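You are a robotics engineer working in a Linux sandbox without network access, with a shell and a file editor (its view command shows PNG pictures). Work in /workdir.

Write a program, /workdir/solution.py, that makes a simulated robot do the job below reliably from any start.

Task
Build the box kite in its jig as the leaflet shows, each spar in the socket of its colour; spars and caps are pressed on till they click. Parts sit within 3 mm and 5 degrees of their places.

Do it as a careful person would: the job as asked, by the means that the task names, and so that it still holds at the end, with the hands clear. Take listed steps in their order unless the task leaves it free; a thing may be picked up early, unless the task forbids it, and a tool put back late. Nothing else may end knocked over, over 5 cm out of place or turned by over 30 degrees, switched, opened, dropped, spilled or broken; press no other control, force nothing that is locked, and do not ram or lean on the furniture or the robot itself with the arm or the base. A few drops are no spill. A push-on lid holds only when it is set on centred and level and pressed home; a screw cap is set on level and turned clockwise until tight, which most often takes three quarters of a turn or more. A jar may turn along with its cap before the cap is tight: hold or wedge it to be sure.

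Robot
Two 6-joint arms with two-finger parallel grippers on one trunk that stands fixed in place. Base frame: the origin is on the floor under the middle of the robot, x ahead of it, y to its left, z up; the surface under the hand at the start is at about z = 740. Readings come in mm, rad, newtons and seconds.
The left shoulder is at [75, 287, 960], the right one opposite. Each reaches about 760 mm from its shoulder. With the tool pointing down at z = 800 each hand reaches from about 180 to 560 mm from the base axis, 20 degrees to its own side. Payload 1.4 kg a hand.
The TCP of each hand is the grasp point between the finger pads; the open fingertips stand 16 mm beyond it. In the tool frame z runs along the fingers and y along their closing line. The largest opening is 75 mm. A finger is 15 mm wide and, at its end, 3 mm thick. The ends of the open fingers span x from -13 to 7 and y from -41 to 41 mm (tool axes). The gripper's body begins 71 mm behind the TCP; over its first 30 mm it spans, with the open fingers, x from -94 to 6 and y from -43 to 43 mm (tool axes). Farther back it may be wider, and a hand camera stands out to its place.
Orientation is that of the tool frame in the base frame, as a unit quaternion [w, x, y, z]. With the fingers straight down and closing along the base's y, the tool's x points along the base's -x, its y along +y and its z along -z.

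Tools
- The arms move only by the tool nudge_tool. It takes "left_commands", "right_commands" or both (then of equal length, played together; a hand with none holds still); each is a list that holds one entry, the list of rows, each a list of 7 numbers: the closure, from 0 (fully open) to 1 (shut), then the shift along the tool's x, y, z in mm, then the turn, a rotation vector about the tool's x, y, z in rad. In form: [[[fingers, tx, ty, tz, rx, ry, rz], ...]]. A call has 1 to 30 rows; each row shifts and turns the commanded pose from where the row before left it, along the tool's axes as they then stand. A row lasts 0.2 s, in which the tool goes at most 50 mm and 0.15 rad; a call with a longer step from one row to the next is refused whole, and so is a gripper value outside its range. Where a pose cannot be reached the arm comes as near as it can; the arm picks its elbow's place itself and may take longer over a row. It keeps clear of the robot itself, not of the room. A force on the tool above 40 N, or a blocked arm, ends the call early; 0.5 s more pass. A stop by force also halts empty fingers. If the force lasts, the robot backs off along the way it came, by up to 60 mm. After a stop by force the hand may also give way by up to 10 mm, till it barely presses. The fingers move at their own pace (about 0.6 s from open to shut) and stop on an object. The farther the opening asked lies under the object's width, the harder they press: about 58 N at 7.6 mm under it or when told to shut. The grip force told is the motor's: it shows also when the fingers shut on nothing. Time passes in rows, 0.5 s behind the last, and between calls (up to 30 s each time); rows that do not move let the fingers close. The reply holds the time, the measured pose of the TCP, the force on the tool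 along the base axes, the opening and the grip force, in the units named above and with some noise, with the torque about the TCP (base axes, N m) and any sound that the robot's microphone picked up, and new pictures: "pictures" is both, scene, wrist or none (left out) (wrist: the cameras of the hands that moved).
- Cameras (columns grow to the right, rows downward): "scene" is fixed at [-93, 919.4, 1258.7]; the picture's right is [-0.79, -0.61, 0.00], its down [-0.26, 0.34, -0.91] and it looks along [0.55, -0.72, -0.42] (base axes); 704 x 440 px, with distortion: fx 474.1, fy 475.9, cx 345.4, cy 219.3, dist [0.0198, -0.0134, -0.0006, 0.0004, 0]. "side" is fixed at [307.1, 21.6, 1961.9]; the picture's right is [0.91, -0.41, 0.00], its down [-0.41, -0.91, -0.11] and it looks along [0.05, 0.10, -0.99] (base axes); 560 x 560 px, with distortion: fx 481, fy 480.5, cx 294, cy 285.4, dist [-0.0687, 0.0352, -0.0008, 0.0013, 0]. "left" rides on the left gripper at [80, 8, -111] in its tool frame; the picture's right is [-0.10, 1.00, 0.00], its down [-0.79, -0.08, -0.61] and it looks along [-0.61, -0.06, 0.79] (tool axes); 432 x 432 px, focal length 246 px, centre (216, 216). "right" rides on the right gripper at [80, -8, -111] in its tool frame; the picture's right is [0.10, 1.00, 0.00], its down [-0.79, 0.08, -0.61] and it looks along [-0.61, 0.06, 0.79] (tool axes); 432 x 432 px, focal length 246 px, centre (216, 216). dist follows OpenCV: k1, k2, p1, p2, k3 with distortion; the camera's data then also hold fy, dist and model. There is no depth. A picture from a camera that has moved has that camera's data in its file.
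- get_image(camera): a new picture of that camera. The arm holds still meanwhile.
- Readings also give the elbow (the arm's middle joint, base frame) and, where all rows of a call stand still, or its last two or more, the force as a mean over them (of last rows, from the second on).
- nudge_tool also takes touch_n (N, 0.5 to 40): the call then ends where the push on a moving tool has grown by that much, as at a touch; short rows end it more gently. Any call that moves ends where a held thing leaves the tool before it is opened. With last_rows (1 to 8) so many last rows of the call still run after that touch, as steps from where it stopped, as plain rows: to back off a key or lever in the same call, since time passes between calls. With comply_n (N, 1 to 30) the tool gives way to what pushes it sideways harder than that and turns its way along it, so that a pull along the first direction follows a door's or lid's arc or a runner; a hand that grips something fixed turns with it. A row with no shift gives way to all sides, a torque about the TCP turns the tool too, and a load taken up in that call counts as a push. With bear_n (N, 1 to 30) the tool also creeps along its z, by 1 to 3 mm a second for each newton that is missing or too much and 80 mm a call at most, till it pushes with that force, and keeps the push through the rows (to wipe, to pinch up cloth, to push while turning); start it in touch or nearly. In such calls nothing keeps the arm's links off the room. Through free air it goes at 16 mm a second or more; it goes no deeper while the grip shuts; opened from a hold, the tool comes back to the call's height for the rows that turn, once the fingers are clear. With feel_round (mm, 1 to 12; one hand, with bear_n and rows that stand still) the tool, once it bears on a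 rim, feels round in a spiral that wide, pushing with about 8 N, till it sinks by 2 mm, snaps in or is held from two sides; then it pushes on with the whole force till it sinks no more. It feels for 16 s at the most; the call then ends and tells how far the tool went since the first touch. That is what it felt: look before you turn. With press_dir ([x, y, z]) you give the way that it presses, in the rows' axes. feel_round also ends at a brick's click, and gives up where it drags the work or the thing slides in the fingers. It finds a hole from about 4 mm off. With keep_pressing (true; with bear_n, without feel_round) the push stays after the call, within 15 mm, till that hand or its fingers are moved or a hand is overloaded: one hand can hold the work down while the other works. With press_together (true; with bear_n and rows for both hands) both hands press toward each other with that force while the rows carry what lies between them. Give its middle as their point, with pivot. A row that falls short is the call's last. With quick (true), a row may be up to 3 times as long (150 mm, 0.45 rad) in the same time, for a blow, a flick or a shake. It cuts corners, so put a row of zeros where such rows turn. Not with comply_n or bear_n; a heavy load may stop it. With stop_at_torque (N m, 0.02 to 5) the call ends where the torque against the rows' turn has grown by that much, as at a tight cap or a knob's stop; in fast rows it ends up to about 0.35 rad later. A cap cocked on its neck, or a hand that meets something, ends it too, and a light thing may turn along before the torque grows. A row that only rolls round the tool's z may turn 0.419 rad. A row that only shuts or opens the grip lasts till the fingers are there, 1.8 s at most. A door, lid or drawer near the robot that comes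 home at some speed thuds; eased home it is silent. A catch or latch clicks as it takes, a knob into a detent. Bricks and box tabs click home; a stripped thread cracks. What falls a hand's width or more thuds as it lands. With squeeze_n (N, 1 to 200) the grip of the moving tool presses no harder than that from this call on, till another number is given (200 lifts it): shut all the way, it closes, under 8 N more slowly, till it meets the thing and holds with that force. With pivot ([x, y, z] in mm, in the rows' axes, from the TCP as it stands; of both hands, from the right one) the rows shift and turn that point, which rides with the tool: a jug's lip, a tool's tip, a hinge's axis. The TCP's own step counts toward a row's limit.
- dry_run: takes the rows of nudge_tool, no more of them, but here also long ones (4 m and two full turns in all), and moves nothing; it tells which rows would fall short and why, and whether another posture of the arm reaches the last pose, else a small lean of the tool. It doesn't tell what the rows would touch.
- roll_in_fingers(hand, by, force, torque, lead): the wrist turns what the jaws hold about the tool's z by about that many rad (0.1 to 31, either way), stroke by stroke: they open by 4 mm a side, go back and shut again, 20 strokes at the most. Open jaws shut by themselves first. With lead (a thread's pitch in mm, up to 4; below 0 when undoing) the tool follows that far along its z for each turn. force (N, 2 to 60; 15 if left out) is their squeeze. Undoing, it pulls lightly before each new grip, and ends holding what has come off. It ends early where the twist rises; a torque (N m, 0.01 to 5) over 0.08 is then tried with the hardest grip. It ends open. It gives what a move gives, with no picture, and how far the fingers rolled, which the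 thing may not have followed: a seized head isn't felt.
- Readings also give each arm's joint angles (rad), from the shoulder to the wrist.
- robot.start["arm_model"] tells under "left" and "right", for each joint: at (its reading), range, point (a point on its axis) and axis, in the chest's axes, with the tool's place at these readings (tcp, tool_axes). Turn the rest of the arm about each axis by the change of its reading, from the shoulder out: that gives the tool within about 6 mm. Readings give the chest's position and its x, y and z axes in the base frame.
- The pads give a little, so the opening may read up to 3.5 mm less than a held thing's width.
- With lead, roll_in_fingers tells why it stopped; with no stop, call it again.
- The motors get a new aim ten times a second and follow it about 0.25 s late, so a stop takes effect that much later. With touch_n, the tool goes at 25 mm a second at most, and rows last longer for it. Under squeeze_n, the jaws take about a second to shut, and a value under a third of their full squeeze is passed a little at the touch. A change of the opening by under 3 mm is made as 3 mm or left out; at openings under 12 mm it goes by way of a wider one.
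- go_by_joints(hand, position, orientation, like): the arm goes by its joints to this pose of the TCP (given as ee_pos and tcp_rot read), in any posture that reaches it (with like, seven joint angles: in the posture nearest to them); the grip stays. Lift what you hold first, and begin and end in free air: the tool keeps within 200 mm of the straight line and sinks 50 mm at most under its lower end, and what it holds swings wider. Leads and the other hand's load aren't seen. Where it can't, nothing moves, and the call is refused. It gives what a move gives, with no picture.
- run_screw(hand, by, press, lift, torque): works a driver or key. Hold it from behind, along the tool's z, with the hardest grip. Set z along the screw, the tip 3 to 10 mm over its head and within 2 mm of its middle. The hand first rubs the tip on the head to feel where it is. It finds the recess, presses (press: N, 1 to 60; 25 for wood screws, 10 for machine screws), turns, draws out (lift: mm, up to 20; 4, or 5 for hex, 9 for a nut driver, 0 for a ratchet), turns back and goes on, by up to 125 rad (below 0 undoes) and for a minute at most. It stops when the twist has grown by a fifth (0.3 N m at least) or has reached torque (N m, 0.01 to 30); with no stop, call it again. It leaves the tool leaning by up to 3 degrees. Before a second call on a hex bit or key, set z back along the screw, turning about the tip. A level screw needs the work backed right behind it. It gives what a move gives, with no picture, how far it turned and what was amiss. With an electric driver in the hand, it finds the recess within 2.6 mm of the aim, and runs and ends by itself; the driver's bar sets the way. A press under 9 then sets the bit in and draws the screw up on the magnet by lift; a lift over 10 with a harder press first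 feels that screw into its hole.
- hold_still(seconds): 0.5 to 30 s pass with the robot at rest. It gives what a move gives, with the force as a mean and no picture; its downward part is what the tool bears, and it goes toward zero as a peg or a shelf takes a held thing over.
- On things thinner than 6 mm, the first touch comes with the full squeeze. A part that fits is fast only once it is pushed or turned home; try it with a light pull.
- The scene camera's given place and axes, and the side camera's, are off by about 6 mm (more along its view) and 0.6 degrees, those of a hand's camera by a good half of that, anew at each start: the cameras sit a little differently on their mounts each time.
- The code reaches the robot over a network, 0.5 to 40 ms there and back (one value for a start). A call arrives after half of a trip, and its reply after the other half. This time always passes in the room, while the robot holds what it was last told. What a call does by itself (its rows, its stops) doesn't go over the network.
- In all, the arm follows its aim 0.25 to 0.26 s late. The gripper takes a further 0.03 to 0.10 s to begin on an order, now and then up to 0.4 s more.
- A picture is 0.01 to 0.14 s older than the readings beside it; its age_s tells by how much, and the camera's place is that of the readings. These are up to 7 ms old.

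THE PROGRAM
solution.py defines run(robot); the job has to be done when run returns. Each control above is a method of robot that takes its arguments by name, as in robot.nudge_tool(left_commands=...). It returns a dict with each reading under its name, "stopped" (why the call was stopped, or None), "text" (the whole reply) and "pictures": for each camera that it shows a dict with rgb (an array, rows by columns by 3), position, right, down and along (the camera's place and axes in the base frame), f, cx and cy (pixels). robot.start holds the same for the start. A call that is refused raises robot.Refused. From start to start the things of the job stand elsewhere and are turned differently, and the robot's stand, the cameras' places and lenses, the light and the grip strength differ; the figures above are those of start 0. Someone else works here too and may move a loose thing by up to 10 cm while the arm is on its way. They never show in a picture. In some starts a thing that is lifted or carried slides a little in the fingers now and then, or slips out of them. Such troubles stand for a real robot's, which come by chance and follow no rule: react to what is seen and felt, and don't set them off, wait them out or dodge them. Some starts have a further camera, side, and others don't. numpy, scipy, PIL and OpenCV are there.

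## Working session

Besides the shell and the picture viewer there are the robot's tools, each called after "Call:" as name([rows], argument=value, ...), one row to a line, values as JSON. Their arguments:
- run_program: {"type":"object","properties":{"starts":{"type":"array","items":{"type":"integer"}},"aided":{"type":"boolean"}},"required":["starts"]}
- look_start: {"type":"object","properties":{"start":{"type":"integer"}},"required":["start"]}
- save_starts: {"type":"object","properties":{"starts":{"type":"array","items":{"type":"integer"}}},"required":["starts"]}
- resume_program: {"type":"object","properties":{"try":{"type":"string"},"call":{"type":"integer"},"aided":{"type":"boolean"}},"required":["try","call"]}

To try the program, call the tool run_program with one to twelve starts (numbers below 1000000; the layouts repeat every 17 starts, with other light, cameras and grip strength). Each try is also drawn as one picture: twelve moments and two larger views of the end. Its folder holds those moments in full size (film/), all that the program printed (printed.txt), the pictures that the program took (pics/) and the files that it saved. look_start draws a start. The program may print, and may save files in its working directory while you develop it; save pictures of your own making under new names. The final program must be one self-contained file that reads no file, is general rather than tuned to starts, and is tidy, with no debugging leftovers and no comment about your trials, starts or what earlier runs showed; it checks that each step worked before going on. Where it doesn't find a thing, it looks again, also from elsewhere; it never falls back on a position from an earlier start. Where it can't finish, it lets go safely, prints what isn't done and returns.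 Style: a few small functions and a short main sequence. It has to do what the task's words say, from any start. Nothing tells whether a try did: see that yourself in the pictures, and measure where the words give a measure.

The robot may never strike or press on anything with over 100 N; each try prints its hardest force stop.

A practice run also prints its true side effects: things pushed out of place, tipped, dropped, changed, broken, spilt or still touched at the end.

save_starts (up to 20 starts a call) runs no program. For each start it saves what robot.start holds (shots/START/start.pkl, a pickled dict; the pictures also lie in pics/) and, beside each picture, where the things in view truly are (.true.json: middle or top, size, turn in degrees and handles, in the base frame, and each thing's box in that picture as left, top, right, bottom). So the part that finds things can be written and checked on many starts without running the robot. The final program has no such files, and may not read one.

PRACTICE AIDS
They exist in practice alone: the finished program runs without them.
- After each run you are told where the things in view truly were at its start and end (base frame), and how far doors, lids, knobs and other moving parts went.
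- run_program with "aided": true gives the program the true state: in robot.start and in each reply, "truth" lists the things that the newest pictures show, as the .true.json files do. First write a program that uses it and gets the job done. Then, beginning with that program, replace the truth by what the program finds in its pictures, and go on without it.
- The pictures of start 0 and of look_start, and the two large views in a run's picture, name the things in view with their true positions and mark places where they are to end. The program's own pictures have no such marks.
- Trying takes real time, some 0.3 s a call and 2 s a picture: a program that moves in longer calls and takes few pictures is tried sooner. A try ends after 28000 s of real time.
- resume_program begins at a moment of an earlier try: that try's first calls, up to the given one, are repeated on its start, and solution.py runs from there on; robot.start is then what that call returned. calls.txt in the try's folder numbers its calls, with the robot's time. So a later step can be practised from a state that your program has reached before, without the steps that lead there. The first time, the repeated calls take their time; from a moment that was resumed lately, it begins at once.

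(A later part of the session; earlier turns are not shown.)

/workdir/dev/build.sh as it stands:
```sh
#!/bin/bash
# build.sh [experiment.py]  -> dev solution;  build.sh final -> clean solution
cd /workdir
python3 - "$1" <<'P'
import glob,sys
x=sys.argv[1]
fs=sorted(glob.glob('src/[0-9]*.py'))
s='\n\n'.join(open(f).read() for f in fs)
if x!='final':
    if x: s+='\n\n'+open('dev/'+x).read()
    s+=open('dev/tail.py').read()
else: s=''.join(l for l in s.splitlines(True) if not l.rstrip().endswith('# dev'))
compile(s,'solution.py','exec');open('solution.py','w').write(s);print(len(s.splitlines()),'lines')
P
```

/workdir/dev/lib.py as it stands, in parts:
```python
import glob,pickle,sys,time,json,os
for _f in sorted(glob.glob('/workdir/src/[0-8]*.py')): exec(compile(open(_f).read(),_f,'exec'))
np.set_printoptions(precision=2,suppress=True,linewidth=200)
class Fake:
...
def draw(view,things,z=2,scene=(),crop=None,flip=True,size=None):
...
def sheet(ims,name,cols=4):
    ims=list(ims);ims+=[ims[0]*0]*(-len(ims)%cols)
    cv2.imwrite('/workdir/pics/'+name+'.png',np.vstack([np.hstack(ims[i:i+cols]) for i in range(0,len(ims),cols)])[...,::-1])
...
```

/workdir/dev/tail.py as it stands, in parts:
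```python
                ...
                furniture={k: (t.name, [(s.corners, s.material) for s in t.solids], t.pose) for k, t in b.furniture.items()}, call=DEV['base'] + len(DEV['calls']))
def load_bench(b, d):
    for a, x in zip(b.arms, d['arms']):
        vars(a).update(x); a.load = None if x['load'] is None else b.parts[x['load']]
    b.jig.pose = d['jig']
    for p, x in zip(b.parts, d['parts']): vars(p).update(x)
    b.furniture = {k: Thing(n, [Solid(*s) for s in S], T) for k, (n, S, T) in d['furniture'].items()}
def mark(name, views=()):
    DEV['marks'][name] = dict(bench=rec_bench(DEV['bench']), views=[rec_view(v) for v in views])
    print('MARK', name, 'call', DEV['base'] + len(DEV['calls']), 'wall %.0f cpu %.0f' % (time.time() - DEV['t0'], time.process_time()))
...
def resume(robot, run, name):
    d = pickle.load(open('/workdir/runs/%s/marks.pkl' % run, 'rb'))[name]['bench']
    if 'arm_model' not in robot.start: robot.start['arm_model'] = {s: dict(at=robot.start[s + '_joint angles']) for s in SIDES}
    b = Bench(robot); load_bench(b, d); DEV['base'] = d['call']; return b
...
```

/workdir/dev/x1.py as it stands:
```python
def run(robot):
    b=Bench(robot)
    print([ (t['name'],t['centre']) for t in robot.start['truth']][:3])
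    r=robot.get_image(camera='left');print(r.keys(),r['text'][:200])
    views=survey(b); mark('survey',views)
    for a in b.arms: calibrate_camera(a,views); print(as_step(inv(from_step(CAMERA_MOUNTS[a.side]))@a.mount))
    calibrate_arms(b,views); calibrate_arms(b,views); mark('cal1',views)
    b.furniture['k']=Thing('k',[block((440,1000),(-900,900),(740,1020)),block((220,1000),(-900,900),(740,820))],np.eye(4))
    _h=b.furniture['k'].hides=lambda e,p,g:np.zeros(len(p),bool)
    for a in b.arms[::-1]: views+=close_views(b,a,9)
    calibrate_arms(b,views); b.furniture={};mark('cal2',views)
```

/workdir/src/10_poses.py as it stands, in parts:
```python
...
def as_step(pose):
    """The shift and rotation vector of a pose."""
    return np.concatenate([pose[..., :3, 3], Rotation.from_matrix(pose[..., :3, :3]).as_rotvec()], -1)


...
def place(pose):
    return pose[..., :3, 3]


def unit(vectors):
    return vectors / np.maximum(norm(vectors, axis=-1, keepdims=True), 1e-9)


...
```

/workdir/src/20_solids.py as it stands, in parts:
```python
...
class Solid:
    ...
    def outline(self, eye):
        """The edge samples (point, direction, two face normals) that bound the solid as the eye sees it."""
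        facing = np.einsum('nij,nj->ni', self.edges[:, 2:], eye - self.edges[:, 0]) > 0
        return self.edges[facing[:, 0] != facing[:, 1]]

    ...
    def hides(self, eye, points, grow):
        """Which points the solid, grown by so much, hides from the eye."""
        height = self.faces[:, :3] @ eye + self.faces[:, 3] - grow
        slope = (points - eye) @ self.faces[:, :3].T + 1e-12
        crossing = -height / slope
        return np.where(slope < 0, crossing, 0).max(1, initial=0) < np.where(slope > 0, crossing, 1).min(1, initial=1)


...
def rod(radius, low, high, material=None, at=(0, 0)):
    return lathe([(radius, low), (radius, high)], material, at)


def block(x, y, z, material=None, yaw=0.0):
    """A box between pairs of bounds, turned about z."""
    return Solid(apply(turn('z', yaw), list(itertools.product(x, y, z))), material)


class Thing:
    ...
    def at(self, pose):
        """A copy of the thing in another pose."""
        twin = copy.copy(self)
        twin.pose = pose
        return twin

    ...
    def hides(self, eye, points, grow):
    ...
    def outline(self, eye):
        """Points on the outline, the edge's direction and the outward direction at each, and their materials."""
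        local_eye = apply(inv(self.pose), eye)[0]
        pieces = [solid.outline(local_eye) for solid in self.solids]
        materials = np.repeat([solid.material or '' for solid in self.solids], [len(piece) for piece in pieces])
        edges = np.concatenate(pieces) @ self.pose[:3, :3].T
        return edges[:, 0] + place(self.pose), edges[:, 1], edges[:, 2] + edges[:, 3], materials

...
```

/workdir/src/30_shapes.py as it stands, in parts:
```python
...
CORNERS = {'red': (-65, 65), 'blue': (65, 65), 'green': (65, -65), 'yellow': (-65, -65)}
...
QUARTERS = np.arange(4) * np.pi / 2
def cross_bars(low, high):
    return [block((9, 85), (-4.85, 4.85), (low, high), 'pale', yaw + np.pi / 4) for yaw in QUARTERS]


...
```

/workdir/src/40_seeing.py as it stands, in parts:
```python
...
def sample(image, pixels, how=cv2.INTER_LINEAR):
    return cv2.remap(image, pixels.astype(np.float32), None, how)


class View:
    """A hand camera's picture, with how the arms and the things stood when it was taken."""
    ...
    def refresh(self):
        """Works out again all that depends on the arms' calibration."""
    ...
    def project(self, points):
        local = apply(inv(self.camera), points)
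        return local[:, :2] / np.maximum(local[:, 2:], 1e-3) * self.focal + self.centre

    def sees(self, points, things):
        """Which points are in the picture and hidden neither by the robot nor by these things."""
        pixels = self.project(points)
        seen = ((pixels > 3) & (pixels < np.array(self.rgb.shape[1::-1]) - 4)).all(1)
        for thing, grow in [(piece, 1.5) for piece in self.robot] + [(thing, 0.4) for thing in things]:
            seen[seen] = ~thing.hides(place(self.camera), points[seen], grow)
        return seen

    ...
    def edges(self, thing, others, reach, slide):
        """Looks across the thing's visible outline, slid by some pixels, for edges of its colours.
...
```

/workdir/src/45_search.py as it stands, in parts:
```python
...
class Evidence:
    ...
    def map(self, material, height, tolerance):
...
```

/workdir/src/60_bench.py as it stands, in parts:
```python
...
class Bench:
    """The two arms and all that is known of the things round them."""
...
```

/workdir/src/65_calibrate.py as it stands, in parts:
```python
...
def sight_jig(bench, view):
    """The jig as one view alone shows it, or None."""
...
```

```bash
cd /workdir/dev && cat >> lib.py <<'E'
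_t=open('/workdir/dev/tail.py').read()
exec(_t[_t.index('def load_bench'):_t.index('def mark(')])
START=pickle.load(open('/workdir/shots/0/start.pkl','rb'))
def load(run):
    return pickle.load(open(glob.glob('/workdir/runs/'+run+'/dev.pkl')[0],'rb'))
def rebuild(D,rec):
    b=Bench(Fake(START));load_bench(b,rec['bench']);V=[]
    for r in rec['views']:
        a=b.arms[r['side']=='right'];v=View(a,dict(rgb=D['rgbs'][r['id']],f=245.6,cx=216,cy=216),b.arms)
        v.stances={x:r['stances'][x.side] for x in b.arms};v.refresh();v.id=r['id'];V.append(v)
    return b,V
def label(im,t):
    im=np.ascontiguousarray(im);cv2.putText(im,str(t),(4,18),0,.55,(0,0,0),3);cv2.putText(im,str(t),(4,18),0,.55,(255,255,0),1);return im
def truth(s):
    out={}
    for f in glob.glob(f'/workdir/shots/{s%17}/pics/*.true.json'):
        for t in json.load(open(f))['things']: out[t['name'],tuple(t['centre'])]=t
    return list(out.values())
E
cat > c1.py <<'E'
from lib import *
D=load(sys.argv[1]);b,V=rebuild(D,D['marks']['cal2'])
ims=[]
for i,v in enumerate(V):
    s=sight_jig(b,v)
    if s: e=as_step(inv(b.jig.pose)@v.camera@s[1]);print(i,v.arm.side,e*[1,1,1,57,57,57],s[2]@e,v.stances[v.arm][1])
    ims.append(label(draw(v,[b.jig],.5),i))
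sheet(ims,'c1',9)
for a in b.arms: print(a.sag*1000,a.trim*1000,a.friction*1000,as_step(a.base@inv(a.given_base))*[1,1,1,57,57,57])
E
python3 c1.py 013_start0
```

```text
2 left [-0.13  0.27  1.12 -0.2  -0.04  0.05] [-0.42  0.54  1.7  -1.64 -0.51  0.46] [-1.  1. -1.  1.  1. -1.]
4 left [-0.38  0.42  1.46  0.3   0.14 -0.02] [-1.21  1.25  2.11  0.67 -0.15 -0.45] [-1.    0.24  1.    0.59 -0.98 -0.21]
5 left [ 0.19 -0.25 -0.61 -0.4   0.13 -0.1 ] [ 0.44 -0.65 -0.38 -1.75  1.2   0.07] [-1. -1. -1. -1.  1. -1.]
6 left [-1.74 -0.65  3.7  -0.48  0.73 -0.27] [-4.35 -1.16  4.12 -0.57  1.86 -1.02] [-1.  1. -1.  1.  1.  1.]
11 right [ -2.49 -13.04  10.29   0.1    1.02   0.58] [-5.17 -9.67  0.87  4.54 -1.94 -0.32] [ 1.    0.18  1.    0.64 -1.    0.99]
13 right [-2.5  -4.89  5.88 -0.19  0.45  0.11] [-7.07 -5.09  3.07  1.82 -1.05  0.09] [ 1.  1. -1.  1. -1. -1.]
14 right [ 0.28 -0.95  0.65 -0.2  -0.02 -0.04] [ 0.69 -2.51 -0.03 -0.58 -0.64  0.07] [ 1. -1. -1. -1.  1.  1.]
15 right [-0.43  0.86  1.21 -0.23  0.1   0.2 ] [-1.04  2.96  2.62 -0.6   0.02  1.53] [ 1.  1. -1.  1. -1. -1.]
18 right [-0.08  0.16 -1.18 -0.14  0.04  0.07] [-0.25  0.62 -3.4  -1.16  0.6   0.56] [ 1.  1.  1. -1. -1.  1.]
19 right [ 0.44 -1.29  0.87 -0.05 -0.    0.  ] [ 1.52 -4.61  1.34  0.15 -1.05  0.02] [-1.  1. -1.  1.  1.  1.]
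20 right [ 0.33  0.94 -0.54 -0.05 -0.03 -0.07] [ 1.22  3.52 -1.39 -0.32 -0.08 -0.6 ] [ 1.  1. -1.  1. -1. -1.]
21 right [-4.71 -0.57  4.54 -0.17  0.03 -0.23] [-8.49 -1.97  8.69  0.32  0.9  -0.66] [ 1.  1. -1.  1. -1. -1.]
22 right [-0.64 -0.07  2.38  0.06  0.04 -0.14] [-1.87 -0.13  5.13  0.31 -0.21 -1.19] [-1.  -0.6 -1.   1.   1.  -1. ]
23 right [ 0.96  0.51 -0.42 -0.02 -0.05 -0.08] [ 2.93  1.56  0.1  -0.8   0.2  -0.87] [-1. -1.  1. -1.  1.  1.]
24 right [-0.3  -0.04 -0.68 -0.1   0.15  0.1 ] [-0.77  0.39 -2.32 -0.69  0.81  0.7 ] [-1. -1.  1.  1.  1.  1.]
25 right [-0.38  0.73 -1.14  0.13 -0.15  0.13] [-1.33  2.22 -2.93  1.21 -0.62  1.16] [ 1.    0.52 -1.    1.   -1.    1.  ]
26 right [-0.04 -0.27 -0.46 -0.13  0.19 -0.08] [-0.1  -0.95 -1.48 -0.89  1.36 -0.29] [ 1.  1. -1.  1. -1. -1.]
27 left [ 0.24 -0.12  0.06 -0.05 -0.02 -0.03] [ 0.71 -0.27  0.59 -0.24  0.02 -0.19] [-1.  1.  1. -1. -1.  1.]
28 left [-0.14 -0.04 -0.57 -0.06 -0.09  0.03] [-0.39 -0.22 -1.8  -0.13 -0.64  0.37] [ 1. -1.  1. -1. -1.  1.]
29 left [ 0.04  0.64 -0.32  0.05  0.01  0.06] [ 0.13  2.31 -0.66  0.37  0.28  0.39] [-0.88  0.6   0.02  0.69  0.92  0.59]
30 left [-0.61 -1.15  0.39 -0.13 -0.05 -0.05] [-1.27 -3.56 -0.14 -0.47 -0.54  0.24] [-0.83 -0.57  1.   -1.    0.91  0.23]
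31 left [ 0.68  0.02 -0.26 -0.01 -0.16  0.01] [ 1.91  0.04  0.15  0.07 -0.85  0.03] [ 1.  1. -1.  1. -1. -1.]
32 left [-1.13  0.39  1.18 -0.22  0.13 -0.13] [-3.61  1.78  1.92 -0.14  0.27 -0.65] [ 1.  1. -1.  1. -1.  1.]
33 left [ 0.74 -0.2  -2.19  0.39  0.24  0.07] [ 2.65 -0.65 -5.6   2.93  2.12  0.66] [ 1. -1.  1. -1. -1. -1.]
34 left [ 0.01  0.18 -0.01  0.08 -0.06  0.01] [ 0.02  0.59 -0.24  0.48 -0.57  0.  ] [ 1. -1.  1. -1. -1.  1.]
[ 1.2   1.85  0.95 10.59 15.6   0.  ] [-3.71  0.02 -0.34 -1.4   2.09  2.97] [ 4.26  8.79 10.48  8.05  6.28  8.23] [ 2.22  1.21 -0.93 -0.09 -1.    0.  ]
[1.2  0.16 3.72 0.15 8.39 0.  ] [-0.74  0.03  1.89 -3.58 -2.02  2.5 ] [ 5.51 10.1   3.38  6.03 10.5   8.97] [-1.6  -1.44 -0.83 -0.24 -0.77 -0.  ]
```

View /workdir/pics/c1.png

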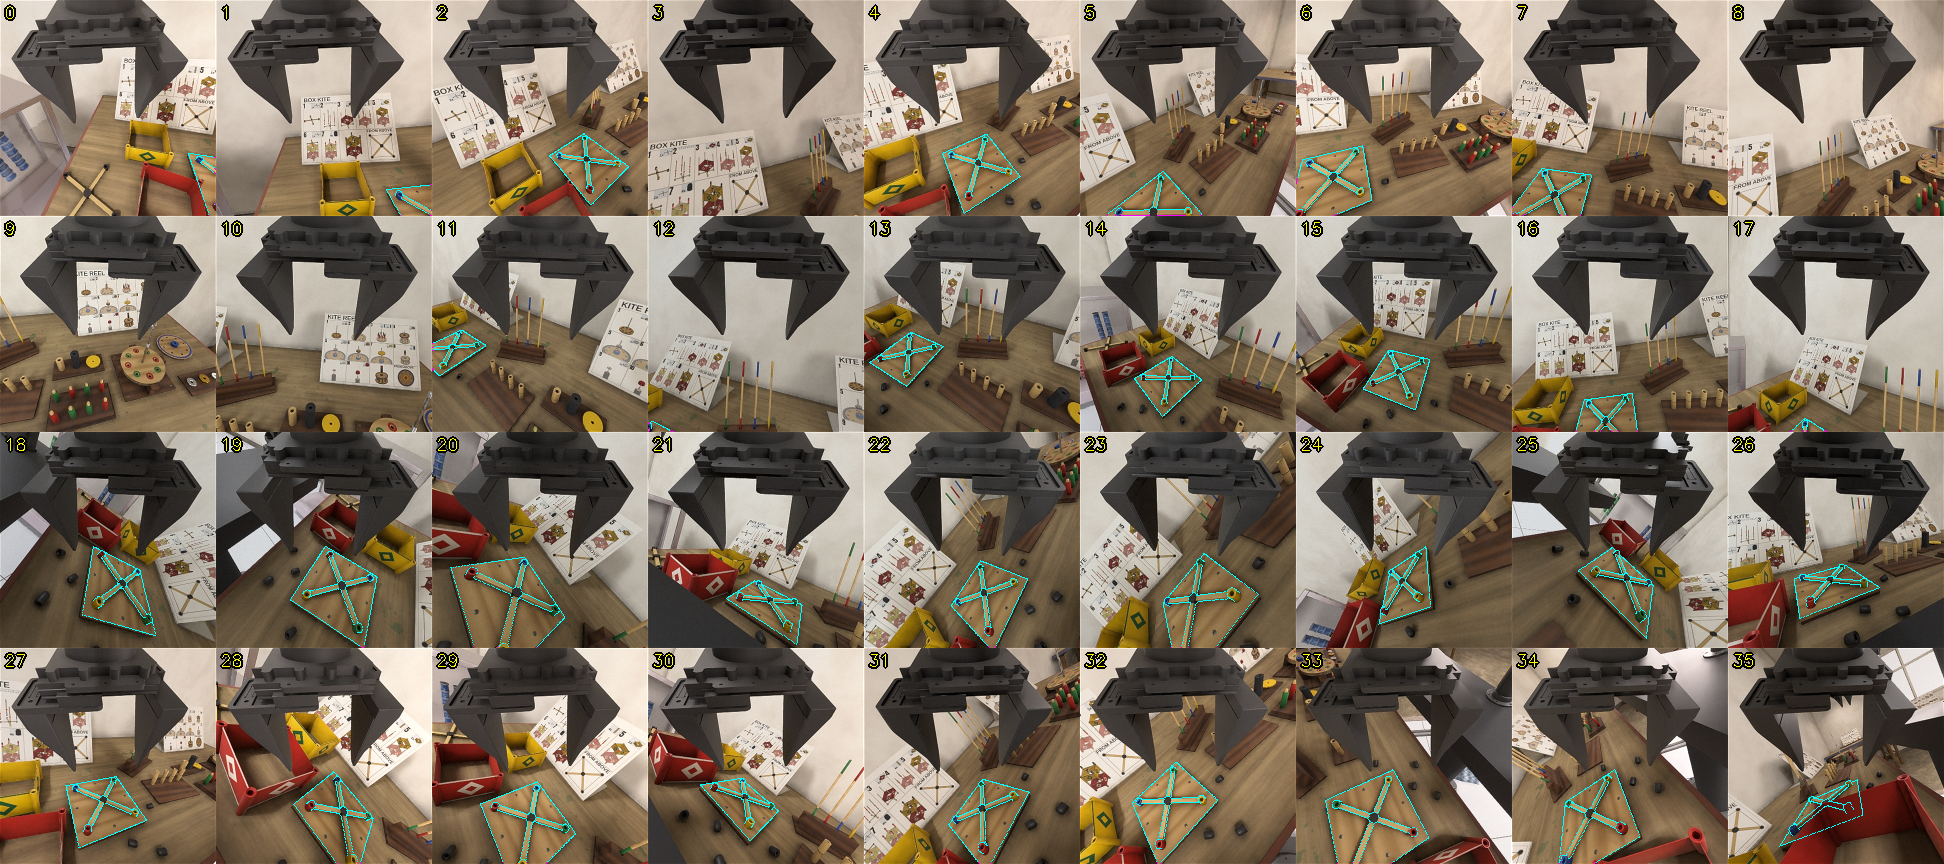

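```bash
cd /workdir/dev && cat > c2.py <<'E'
from lib import *
D=load(sys.argv[1]);b,V=rebuild(D,D['marks']['cal2'])
ims=[]
for i,w in ((21,160),(13,160),(22,200)):
    v=V[i];s=sight_jig(b,v);ims.append(draw(v,[b.jig.at(v.camera@s[1])],crop=(place(b.jig.pose)-(0,0,20),w),size=600))
sheet(ims,'c1',3)
E
python3 c2.py 013_start0
```

```text
(no output)
```

View /workdir/pics/c1.png

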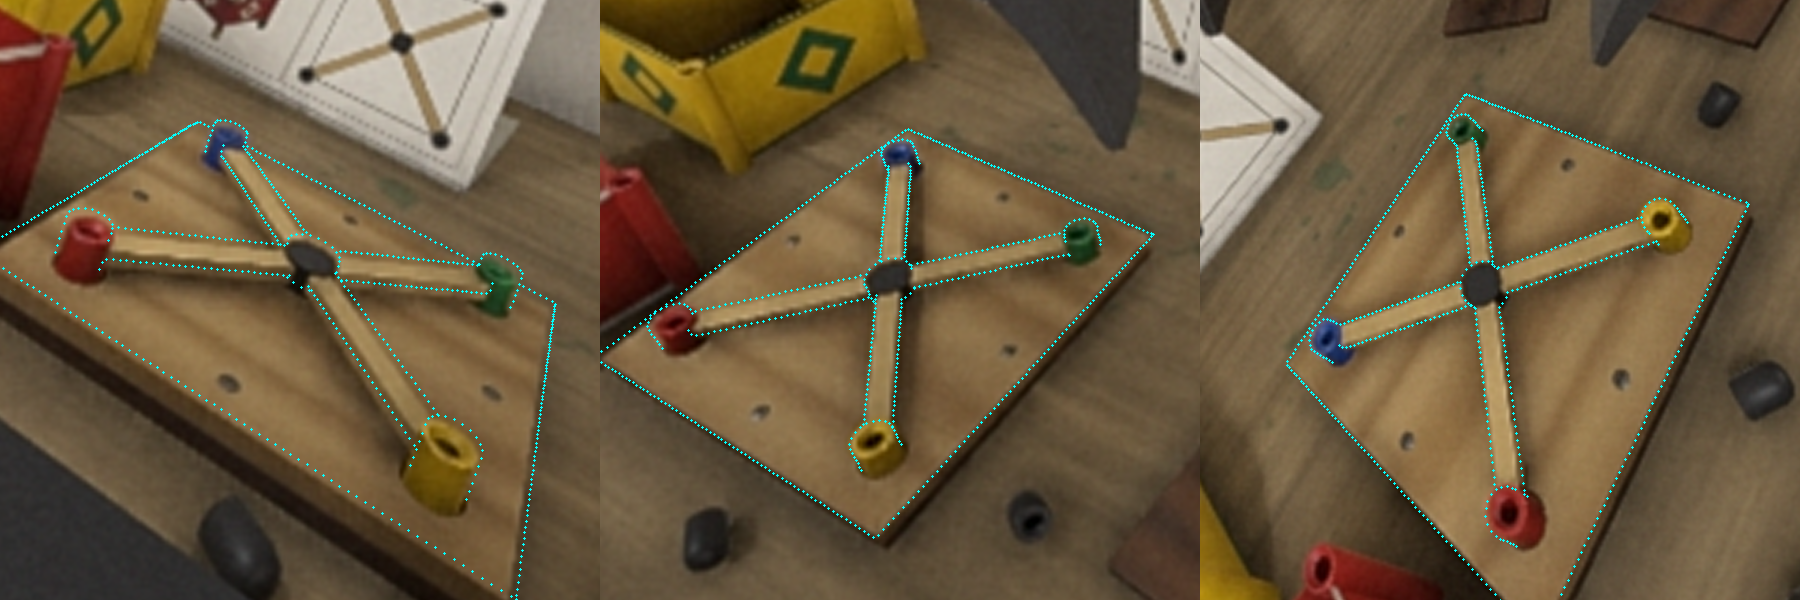

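```bash
cd /workdir/dev && cat > c2.py <<'E'
from lib import *
D=load(sys.argv[1]);b,V=rebuild(D,D['marks']['cal2'])
ims=[]
for i,w in ((21,160),(22,200)):
    v=V[i];s=sight_jig(b,v);j=b.jig.at(v.camera@s[1]);eye=place(v.camera)
    P,_,_,M=j.outline(eye);h=j.hides(eye,P,-.15);print({m:((M==m).sum(),(~h[M==m]).sum()) for m in set(M)})
    im=draw(v,[j],crop=(place(b.jig.pose)-(0,0,20),w),size=800,flip=False)
    P,n,o,sc=v.edges(j,[],4,(0,0));c=v.project(place(b.jig.pose)-(0,0,20))[0]-w/2
    for k,l in np.argwhere(sc>.15):
        u=(v.project(P[k])[0]+o[k,l]*n[k]-c+.5)*800/w-.5;cv2.circle(im,tuple(map(int,u.round())),1+int(sc[k,l]>.5),(255,0,255),-1)
    ims.append(im[::-1,::-1])
sheet(ims,'c1',2)
# tone statistics
T={}
for v in V[18:35]:
    eye=place(v.camera);P,_,N,M=b.jig.outline(eye);k=~b.jig.hides(eye,P,-.15)&v.sees(P,[]);P,N,M=P[k],N[k],M[k]
    u=v.project(P);u=u-2*unit(v.project(P+.1*N)-u);t=sample(v.tones,u[None])[0]
    for m in set(M): T.setdefault(m,[]).append(t[M==m])
for m in T: t=np.vstack(T[m]);print(m,np.percentile(t,[16,50,84],axis=0).T.tolist().__repr__()[:0],np.percentile(t,[16,50,84],axis=0).T.ravel())
E
python3 c2.py 013_start0
```

```text
{np.str_('black'): (np.int64(28), np.int64(18)), np.str_('green'): (np.int64(32), np.int64(18)), np.str_('board'): (np.int64(290), np.int64(275)), np.str_('blue'): (np.int64(32), np.int64(18)), np.str_('red'): (np.int64(32), np.int64(20)), np.str_('yellow'): (np.int64(32), np.int64(22)), np.str_('pale'): (np.int64(280), np.int64(233))}
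{np.str_('black'): (np.int64(28), np.int64(18)), np.str_('green'): (np.int64(32), np.int64(20)), np.str_('board'): (np.int64(290), np.int64(290)), np.str_('blue'): (np.int64(32), np.int64(19)), np.str_('red'): (np.int64(32), np.int64(20)), np.str_('yellow'): (np.int64(32), np.int64(21)), np.str_('pale'): (np.int64(280), np.int64(239))}
black  [ 0.03  0.06  0.16  0.06  0.12  0.33 -0.81 -0.65 -0.53]
green  [-0.59 -0.49 -0.38  0.44  0.52  0.63 -0.66 -0.41 -0.21]
board  [ 0.17  0.19  0.22  0.34  0.38  0.41 -0.04  0.07  0.18]
blue  [-0.31 -0.21 -0.12 -0.56 -0.47 -0.37 -0.5  -0.23 -0.02]
red  [ 0.82  0.95  1.08  0.09  0.16  0.29 -0.7  -0.34 -0.19]
yellow  [ 0.17  0.19  0.23  0.88  1.11  1.46 -0.36  0.01  0.17]
pale  [ 0.13  0.14  0.2   0.36  0.39  0.47 -0.14  0.26  0.39]
```

View /workdir/pics/c1.png

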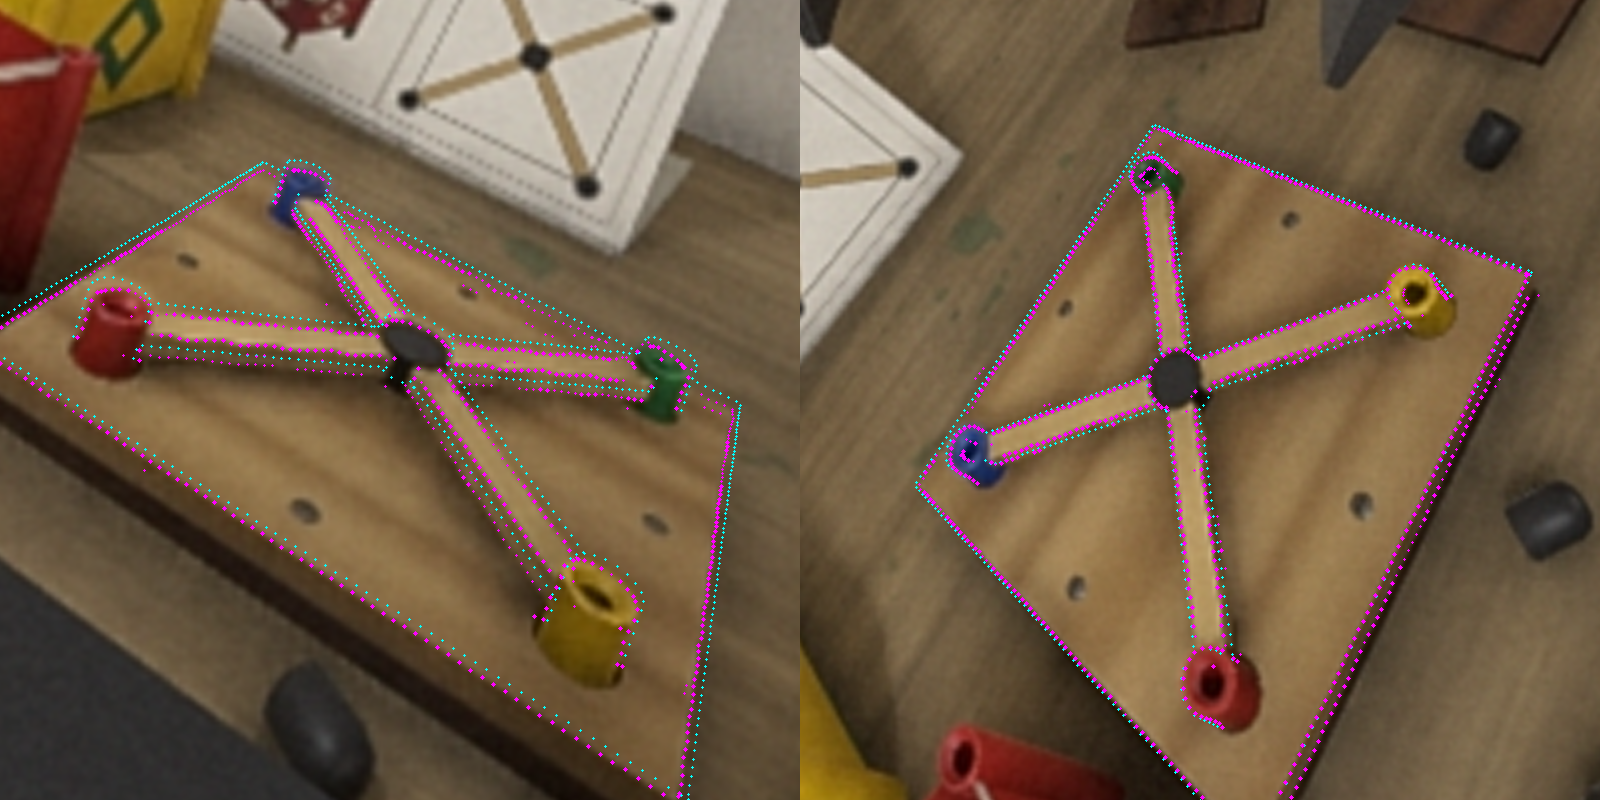

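```bash
cd /workdir/src && cat > /workdir/dev/ed.py <<'E'
import glob
def sub(f,*pairs):
    p=glob.glob('/workdir/src/'+f+'*.py')[0] if not f.startswith('/') else f
    s=open(p).read()
    for a,b in zip(pairs[::2],pairs[1::2]):
        if isinstance(a,tuple):
            i=s.index(a[0]);j=s.index(a[1],i) if a[1] else len(s);s=s[:i]+b+s[j:]
        else:
            assert s.count(a)==1,(s.count(a),a);s=s.replace(a,b)
    open(p,'w').write(s)
E
cd /workdir/dev && python3 - <<'E'
from ed import sub
sub('30',("def cross_bars","def spar_solids"),'''def cross_bars(top):
    """The bars of a cross.  It is their lit top faces that stand out in pictures."""
    return [bar for yaw in QUARTERS + np.pi / 4 for bar in (block((9, 85), (-4.85, 4.85), (top - 0.1, top), 'pale', yaw),
                                                           block((9, 85), (-4.8, 4.8), (top - 6, top - 0.2), None, yaw))]


def jig_solids():
    return ([rod(8.33, -14.5, 0, colour, at) for colour, at in CORNERS.items()] + cross_bars(-4)
            + [rod(10.45, -12, -1.8, 'black'), block((-90.1, 90.1), (-90.1, 90.1), (-14.7, -14.6), 'board'),
               block((-89, 89), (-89, 89), (-30, -15))])


''',"cross_bars(5, 11)","cross_bars(11)")
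sub('40',("MATERIALS = {","def likeness"),'''MATERIALS = {
    'red': ((1.15, 0.1, -0.4), (0.38, 0.25, 1.5)), 'yellow': ((0.2, 1.4, 0.0), (0.12, 0.42, 1.2)),
    'green': ((-0.6, 0.55, -0.4), (0.28, 0.22, 1.2)), 'blue': ((-0.35, -0.6, -0.3), (0.25, 0.3, 1.2)),
    'black': ((0.02, 0.04, -0.9), (0.1, 0.14, 0.55)), 'pale': ((0.15, 0.42, 0.4), (0.07, 0.13, 0.28)),
    'board': ((0.21, 0.42, 0.15), (0.07, 0.12, 0.35)), 'table': ((0.13, 0.31, 0.0), (0.08, 0.13, 0.6)),
    'dark': ((0.38, 0.27, -0.4), (0.1, 0.13, 0.5)), 'paper': ((0.02, 0.05, 0.6), (0.06, 0.08, 0.45))}


''',"rows.append((effect * scale, offsets - swell, scores, np.full(len(points), i)))","rows.append((effect * scale, offsets - swell, scores, np.full(len(points), i),\n                         np.full(len(points), 150 / (150 + len(points)))))",
"effect, offsets, scores, owner =","effect, offsets, scores, owner, share =","effect.T * found /","effect.T * share * found /")
sub('65',("        for bearing, heading","            sign = "),'''        for bearing, heading, out, lean in ((0.6, 0.3, 280, -0.1), (0.4, 0.1, 330, 0.2), (0, 0, 290, -0.15),
                                            (-0.1, -0.6, 330, 0.15), (-0.5, 0.3, 340, 0.2), (-0.6, -0.6, 300, -0.15),
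                                            (-0.9, -0.3, 340, -0.1), (-0.8, -0.2, 400, 0.3), (-0.7, -1.2, 370, 0.1)):
''',"90 + 80 * lean","90")
E
./build.sh x1.py
```

```text
911 lines
```

Call:
run_program(starts=[0,2,4,9], aided=true)

```text
start 0: the program ran to its end; ended at 213 s after 79 calls; force stops 0; side effects: none; picture: runs/014_start0/film.png
truly, at the start (base frame, mm): spacer tube middle [444.0, -102.0, 778.0], turned -95.0 degrees; spacer tube middle [441.0, -145.0, 778.0], turned -95.0 degrees; spacer tube middle [437.0, -189.0, 778.0], turned -95.0 degrees; spacer tube middle [434.0, -233.0, 778.0], turned -95.0 degrees; red sail cell middle [329.0, 305.0, 777.0], turned -99.0 degrees; yellow sail cell middle [519.0, 346.0, 777.0], turned -92.0 degrees; head cross middle [321.0, 513.0, 748.0], turned 114.0 degrees; red long spar middle [572.0, -100.0, 876.0], turned -66.0 degrees; end cap middle [261.0, 37.0, 748.0], turned 165.0 degrees; yellow long spar middle [608.0, -181.0, 876.0], turned -66.0 degrees; end cap middle [298.0, 88.0, 748.0], turned 56.0 degrees; green long spar middle [554.0, -60.0, 876.0], turned -66.0 degrees; end cap middle [366.0, -19.0, 749.0], turned 63.0 degrees; blue long spar middle [590.0, -140.0, 876.0], turned -66.0 degrees; end cap middle [258.0, 141.0, 749.0], turned 45.0 degrees; red rung middle [326.0, -448.0, 782.0], turned -90.0 degrees
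truly, at the end (base frame, mm): spacer tube middle [444.0, -102.0, 778.0], turned -95.0 degrees; spacer tube middle [441.0, -145.0, 778.0], turned -95.0 degrees; spacer tube middle [437.0, -189.0, 778.0], turned -95.0 degrees; spacer tube middle [434.0, -233.0, 778.0], turned -95.0 degrees; red sail cell middle [329.0, 305.0, 777.0], turned -99.0 degrees; yellow sail cell middle [519.0, 346.0, 777.0], turned -92.0 degrees; head cross middle [321.0, 513.0, 748.0], turned 114.0 degrees; red long spar middle [572.0, -100.0, 876.0], turned -66.0 degrees; end cap middle [261.0, 37.0, 748.0], turned 165.0 degrees; yellow long spar middle [608.0, -181.0, 876.0], turned -66.0 degrees; end cap middle [298.0, 88.0, 748.0], turned 56.0 degrees; green long spar middle [554.0, -60.0, 876.0], turned -66.0 degrees; end cap middle [366.0, -19.0, 749.0], turned 63.0 degrees; blue long spar middle [590.0, -140.0, 876.0], turned -66.0 degrees; end cap middle [258.0, 141.0, 749.0], turned 45.0 degrees; foot cross middle [420.0, 115.0, 759.0], turned -90.0 degrees
[('spacer tube', [444.0, -102.0, 778.0]), ('spacer tube', [441.0, -145.0, 778.0]), ('spacer tube', [437.0, -189.0, 778.0])]
dict_keys(['stopped', 'text', 'taken', 'truth', 'pictures']) taken
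MARK survey call 40 wall 44 cpu 2
[-1.42 -2.71 -4.01  0.   -0.    0.  ]
[-2.02 -1.75 -1.85 -0.   -0.    0.01]
cal [3, 5] 18 rms 0.49 1.5 [416.93 120.01 770.     0.     0.     0.01] [array([-0.13, -0.17, -0.65, -2.37,  0.15,  1.49]), array([-0.13,  0.03, -0.19, -2.87,  0.16, -1.06])]
cal [3, 5] 18 rms 0.49 1.6 [417.17 119.53 770.     0.     0.     0.01] [array([-0.08, -0.19, -0.68, -2.36,  0.1 ,  1.45]), array([-0.14,  0.02, -0.18, -2.87,  0.17, -1.03])]
MARK cal1 call 40 wall 74 cpu 18
cal [12, 14] 36 rms 0.82 3.4 [416.48 114.77 770.     0.     0.    -0.  ] [array([ 0.14,  0.02,  0.4 , -3.38, -0.22,  1.06]), array([-0.26,  0.44,  0.42, -3.09, -0.02, -1.15])]
MARK cal2 call 79 wall 146 cpu 25
MARK end call 79 wall 146 cpu 25

start 2: the program ran to its end; ended at 226 s after 81 calls; force stops 0; side effects: none; picture: runs/014_start2/film.png
truly, at the start (base frame, mm): spacer tube middle [368.0, -104.0, 778.0], turned -90.0 degrees; spacer tube middle [368.0, -148.0, 778.0], turned -90.0 degrees; spacer tube middle [368.0, -192.0, 778.0], turned -90.0 degrees; spacer tube middle [368.0, -236.0, 778.0], turned -90.0 degrees; red sail cell middle [395.0, 265.0, 777.0], turned 9.0 degrees; yellow sail cell middle [585.0, 274.0, 777.0], turned -93.0 degrees; head cross middle [465.0, 463.0, 748.0], turned 69.0 degrees; red long spar middle [598.0, -83.0, 876.0], turned -113.0 degrees; end cap middle [243.0, -112.0, 749.0], turned 57.0 degrees; yellow long spar middle [564.0, -164.0, 876.0], turned -113.0 degrees; end cap middle [273.0, 206.0, 748.0], turned 146.0 degrees; green long spar middle [615.0, -42.0, 876.0], turned -113.0 degrees; end cap middle [226.0, 25.0, 749.0], turned 97.0 degrees; blue long spar middle [581.0, -123.0, 876.0], turned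 -113.0 degrees; end cap middle [469.0, -116.0, 748.0], turned 127.0 degrees; parts board middle [340.0, -170.0, 752.0], turned -90.0 degrees
truly, at the end (base frame, mm): spacer tube middle [368.0, -104.0, 778.0], turned -90.0 degrees; spacer tube middle [368.0, -148.0, 778.0], turned -90.0 degrees; spacer tube middle [368.0, -192.0, 778.0], turned -90.0 degrees; spacer tube middle [368.0, -236.0, 778.0], turned -90.0 degrees; red sail cell middle [395.0, 265.0, 777.0], turned 9.0 degrees; yellow sail cell middle [585.0, 274.0, 777.0], turned -93.0 degrees; head cross middle [465.0, 463.0, 748.0], turned 69.0 degrees; red long spar middle [598.0, -83.0, 876.0], turned -113.0 degrees; end cap middle [243.0, -112.0, 749.0], turned 57.0 degrees; yellow long spar middle [564.0, -164.0, 876.0], turned -113.0 degrees; end cap middle [273.0, 206.0, 748.0], turned 146.0 degrees; green long spar middle [615.0, -42.0, 876.0], turned -113.0 degrees; end cap middle [226.0, 25.0, 749.0], turned 97.0 degrees; blue long spar middle [581.0, -123.0, 876.0], turned -113.0 degrees; end cap middle [469.0, -116.0, 748.0], turned 127.0 degrees; foot cross middle [420.0, 65.0, 759.0], turned -90.0 degrees
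[('spacer tube', [368.0, -104.0, 778.0]), ('spacer tube', [368.0, -148.0, 778.0]), ('spacer tube', [368.0, -192.0, 778.0])]
dict_keys(['stopped', 'text', 'taken', 'truth', 'pictures']) taken
MARK survey call 40 wall 44 cpu 2
[ 3.23 -1.58  7.01 -0.    0.   -0.  ]
[ 0.38  0.4   1.03 -0.   -0.    0.  ]
cal [4, 5] 18 rms 0.81 2.5 [411.22  83.61 770.     0.     0.     0.04] [array([ 1.62, -0.28,  0.31,  1.72,  1.5 , -1.89]), array([ 1.74,  0.13, -0.31, -4.17,  2.78,  2.59])]
cal [4, 5] 18 rms 0.79 2.6 [411.03  84.14 770.     0.     0.     0.04] [array([ 1.69, -0.29,  0.41,  1.67,  1.5 , -1.86]), array([ 1.79,  0.08, -0.4 , -4.18,  2.79,  2.62])]
MARK cal1 call 40 wall 66 cpu 18
cal [13, 14] 36 rms 0.94 3.4 [410.13  87.03 770.     0.     0.     0.04] [array([ 1.94,  0.37, -0.25,  2.04,  1.4 , -1.76]), array([ 1.78,  0.01, -0.35, -4.26,  2.72,  2.84])]
MARK cal2 call 81 wall 144 cpu 26
MARK end call 81 wall 144 cpu 26

start 4: the program ran to its end; ended at 212 s after 79 calls; force stops 0; side effects: none; picture: runs/014_start4/film.png
truly, at the start (base frame, mm): spacer tube middle [398.0, -130.0, 778.0], turned -93.0 degrees; spacer tube middle [396.0, -174.0, 778.0], turned -93.0 degrees; spacer tube middle [394.0, -218.0, 778.0], turned -93.0 degrees; spacer tube middle [392.0, -262.0, 778.0], turned -93.0 degrees; red sail cell middle [344.0, 283.0, 777.0], turned -85.0 degrees; yellow sail cell middle [557.0, 235.0, 777.0], turned -173.0 degrees; head cross middle [431.0, 486.0, 748.0], turned 101.0 degrees; red long spar middle [549.0, -140.0, 876.0], turned -107.0 degrees; end cap middle [274.0, -180.0, 749.0], turned 147.0 degrees; yellow long spar middle [522.0, -224.0, 876.0], turned -107.0 degrees; end cap middle [658.0, -205.0, 749.0], turned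 77.0 degrees; green long spar middle [562.0, -98.0, 876.0], turned -107.0 degrees; end cap middle [337.0, 12.0, 748.0], turned 158.0 degrees; blue long spar middle [535.0, -182.0, 876.0], turned -107.0 degrees; end cap middle [761.0, -49.0, 749.0], turned 115.0 degrees; green rung middle [376.0, -456.0, 782.0], turned -90.0 degrees
truly, at the end (base frame, mm): spacer tube middle [398.0, -130.0, 778.0], turned -93.0 degrees; spacer tube middle [396.0, -174.0, 778.0], turned -93.0 degrees; spacer tube middle [394.0, -218.0, 778.0], turned -93.0 degrees; spacer tube middle [392.0, -262.0, 778.0], turned -93.0 degrees; red sail cell middle [344.0, 283.0, 777.0], turned -85.0 degrees; yellow sail cell middle [557.0, 235.0, 777.0], turned -173.0 degrees; head cross middle [431.0, 486.0, 748.0], turned 101.0 degrees; red long spar middle [549.0, -140.0, 876.0], turned -107.0 degrees; end cap middle [274.0, -180.0, 749.0], turned 147.0 degrees; yellow long spar middle [522.0, -224.0, 876.0], turned -107.0 degrees; end cap middle [658.0, -205.0, 749.0], turned 77.0 degrees; green long spar middle [562.0, -98.0, 876.0], turned -107.0 degrees; end cap middle [337.0, 12.0, 748.0], turned 158.0 degrees; blue long spar middle [535.0, -182.0, 876.0], turned -107.0 degrees; end cap middle [761.0, -49.0, 749.0], turned 115.0 degrees; foot cross middle [470.0, 65.0, 759.0], turned -90.0 degrees
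[('spacer tube', [398.0, -130.0, 778.0]), ('spacer tube', [396.0, -174.0, 778.0]), ('spacer tube', [394.0, -218.0, 778.0])]
dict_keys(['stopped', 'text', 'taken', 'truth', 'pictures']) taken
MARK survey call 40 wall 43 cpu 2
[ 2.44 -1.05  3.86 -0.    0.   -0.  ]
[-1.74 -2.29 -4.56 -0.   -0.   -0.  ]
cal [6, 6] 18 rms 0.77 2.5 [454.55  74.22 770.    -0.     0.     0.03] [array([ 1.42,  0.  , -0.14,  2.5 ,  0.36,  2.53]), array([ 1.71, -0.27, -0.72, -1.48,  1.21, -1.21])]
cal [6, 6] 18 rms 0.76 2.4 [454.96  75.09 770.    -0.     0.     0.03] [array([ 1.56,  0.07, -0.13,  2.46,  0.35,  2.53]), array([ 1.68, -0.28, -0.73, -1.63,  1.29, -1.07])]
MARK cal1 call 40 wall 74 cpu 17
cal [14, 15] 36 rms 0.87 2.6 [452.6   77.9  770.    -0.     0.     0.03] [array([ 1.67,  0.59, -0.44,  2.25,  0.25,  2.31]), array([ 1.36,  0.46, -0.41, -1.99,  1.59, -0.85])]
MARK cal2 call 79 wall 143 cpu 26
MARK end call 79 wall 143 cpu 26

start 9: the program ran to its end; ended at 223 s after 81 calls; force stops 0; side effects: none; picture: runs/014_start9/film.png
truly, at the start (base frame, mm): spacer tube middle [352.0, -128.0, 778.0], turned -95.0 degrees; spacer tube middle [348.0, -172.0, 778.0], turned -95.0 degrees; spacer tube middle [344.0, -215.0, 778.0], turned -95.0 degrees; spacer tube middle [340.0, -259.0, 778.0], turned -95.0 degrees; red sail cell middle [318.0, 265.0, 777.0], turned -90.0 degrees; yellow sail cell middle [528.0, 235.0, 777.0], turned 99.0 degrees; head cross middle [499.0, 410.0, 748.0], turned -92.0 degrees; red long spar middle [496.0, -233.0, 876.0], turned -97.0 degrees; end cap middle [577.0, -112.0, 749.0], turned 157.0 degrees; yellow long spar middle [486.0, -320.0, 876.0], turned -97.0 degrees; end cap middle [592.0, -368.0, 749.0], turned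 -154.0 degrees; green long spar middle [502.0, -189.0, 876.0], turned -97.0 degrees; end cap middle [406.0, -265.0, 748.0], turned -25.0 degrees; blue long spar middle [491.0, -276.0, 876.0], turned -97.0 degrees; end cap middle [318.0, -343.0, 748.0], turned -161.0 degrees; green rung middle [326.0, -506.0, 782.0], turned -90.0 degrees
truly, at the end (base frame, mm): spacer tube middle [352.0, -128.0, 778.0], turned -95.0 degrees; spacer tube middle [348.0, -172.0, 778.0], turned -95.0 degrees; spacer tube middle [344.0, -215.0, 778.0], turned -95.0 degrees; spacer tube middle [340.0, -259.0, 778.0], turned -95.0 degrees; red sail cell middle [318.0, 265.0, 777.0], turned -90.0 degrees; yellow sail cell middle [528.0, 235.0, 777.0], turned 99.0 degrees; head cross middle [499.0, 410.0, 748.0], turned -92.0 degrees; red long spar middle [496.0, -233.0, 876.0], turned -97.0 degrees; end cap middle [577.0, -112.0, 749.0], turned 157.0 degrees; yellow long spar middle [486.0, -320.0, 876.0], turned -97.0 degrees; end cap middle [592.0, -368.0, 749.0], turned -154.0 degrees; green long spar middle [502.0, -189.0, 876.0], turned -97.0 degrees; end cap middle [406.0, -265.0, 748.0], turned -25.0 degrees; blue long spar middle [491.0, -276.0, 876.0], turned -97.0 degrees; end cap middle [318.0, -343.0, 748.0], turned -161.0 degrees; foot cross middle [420.0, 15.0, 759.0], turned -90.0 degrees
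[('spacer tube', [352.0, -128.0, 778.0]), ('spacer tube', [348.0, -172.0, 778.0]), ('spacer tube', [344.0, -215.0, 778.0])]
dict_keys(['stopped', 'text', 'taken', 'truth', 'pictures']) taken
MARK survey call 40 wall 42 cpu 2
[-0.29  2.6   5.69 -0.   -0.   -0.01]
[-0.02 -0.46 -4.45  0.   -0.   -0.  ]
cal [4, 5] 18 rms 0.65 2.4 [402.88  20.59 770.     0.     0.     0.01] [array([ 1.02, -0.23, -0.01,  1.21, -2.06, -2.69]), array([ 0.08,  0.05, -0.08,  0.14,  1.33, -4.67])]
cal [4, 5] 18 rms 0.66 2.5 [403.5   20.62 770.    -0.     0.     0.01] [array([ 1.04, -0.22, -0.05,  1.22, -2.05, -2.7 ]), array([ 0.07,  0.06, -0.14,  0.16,  1.34, -4.63])]
MARK cal1 call 40 wall 75 cpu 19
cal [13, 14] 36 rms 0.95 3.4 [401.78  20.2  770.    -0.     0.     0.01] [array([ 1.08,  0.38,  0.57,  0.81, -2.12, -2.51]), array([ 0.04,  0.15, -0.11, -0.06,  1.33, -4.49])]
MARK cal2 call 81 wall 146 cpu 25
MARK end call 81 wall 146 cpu 25
```

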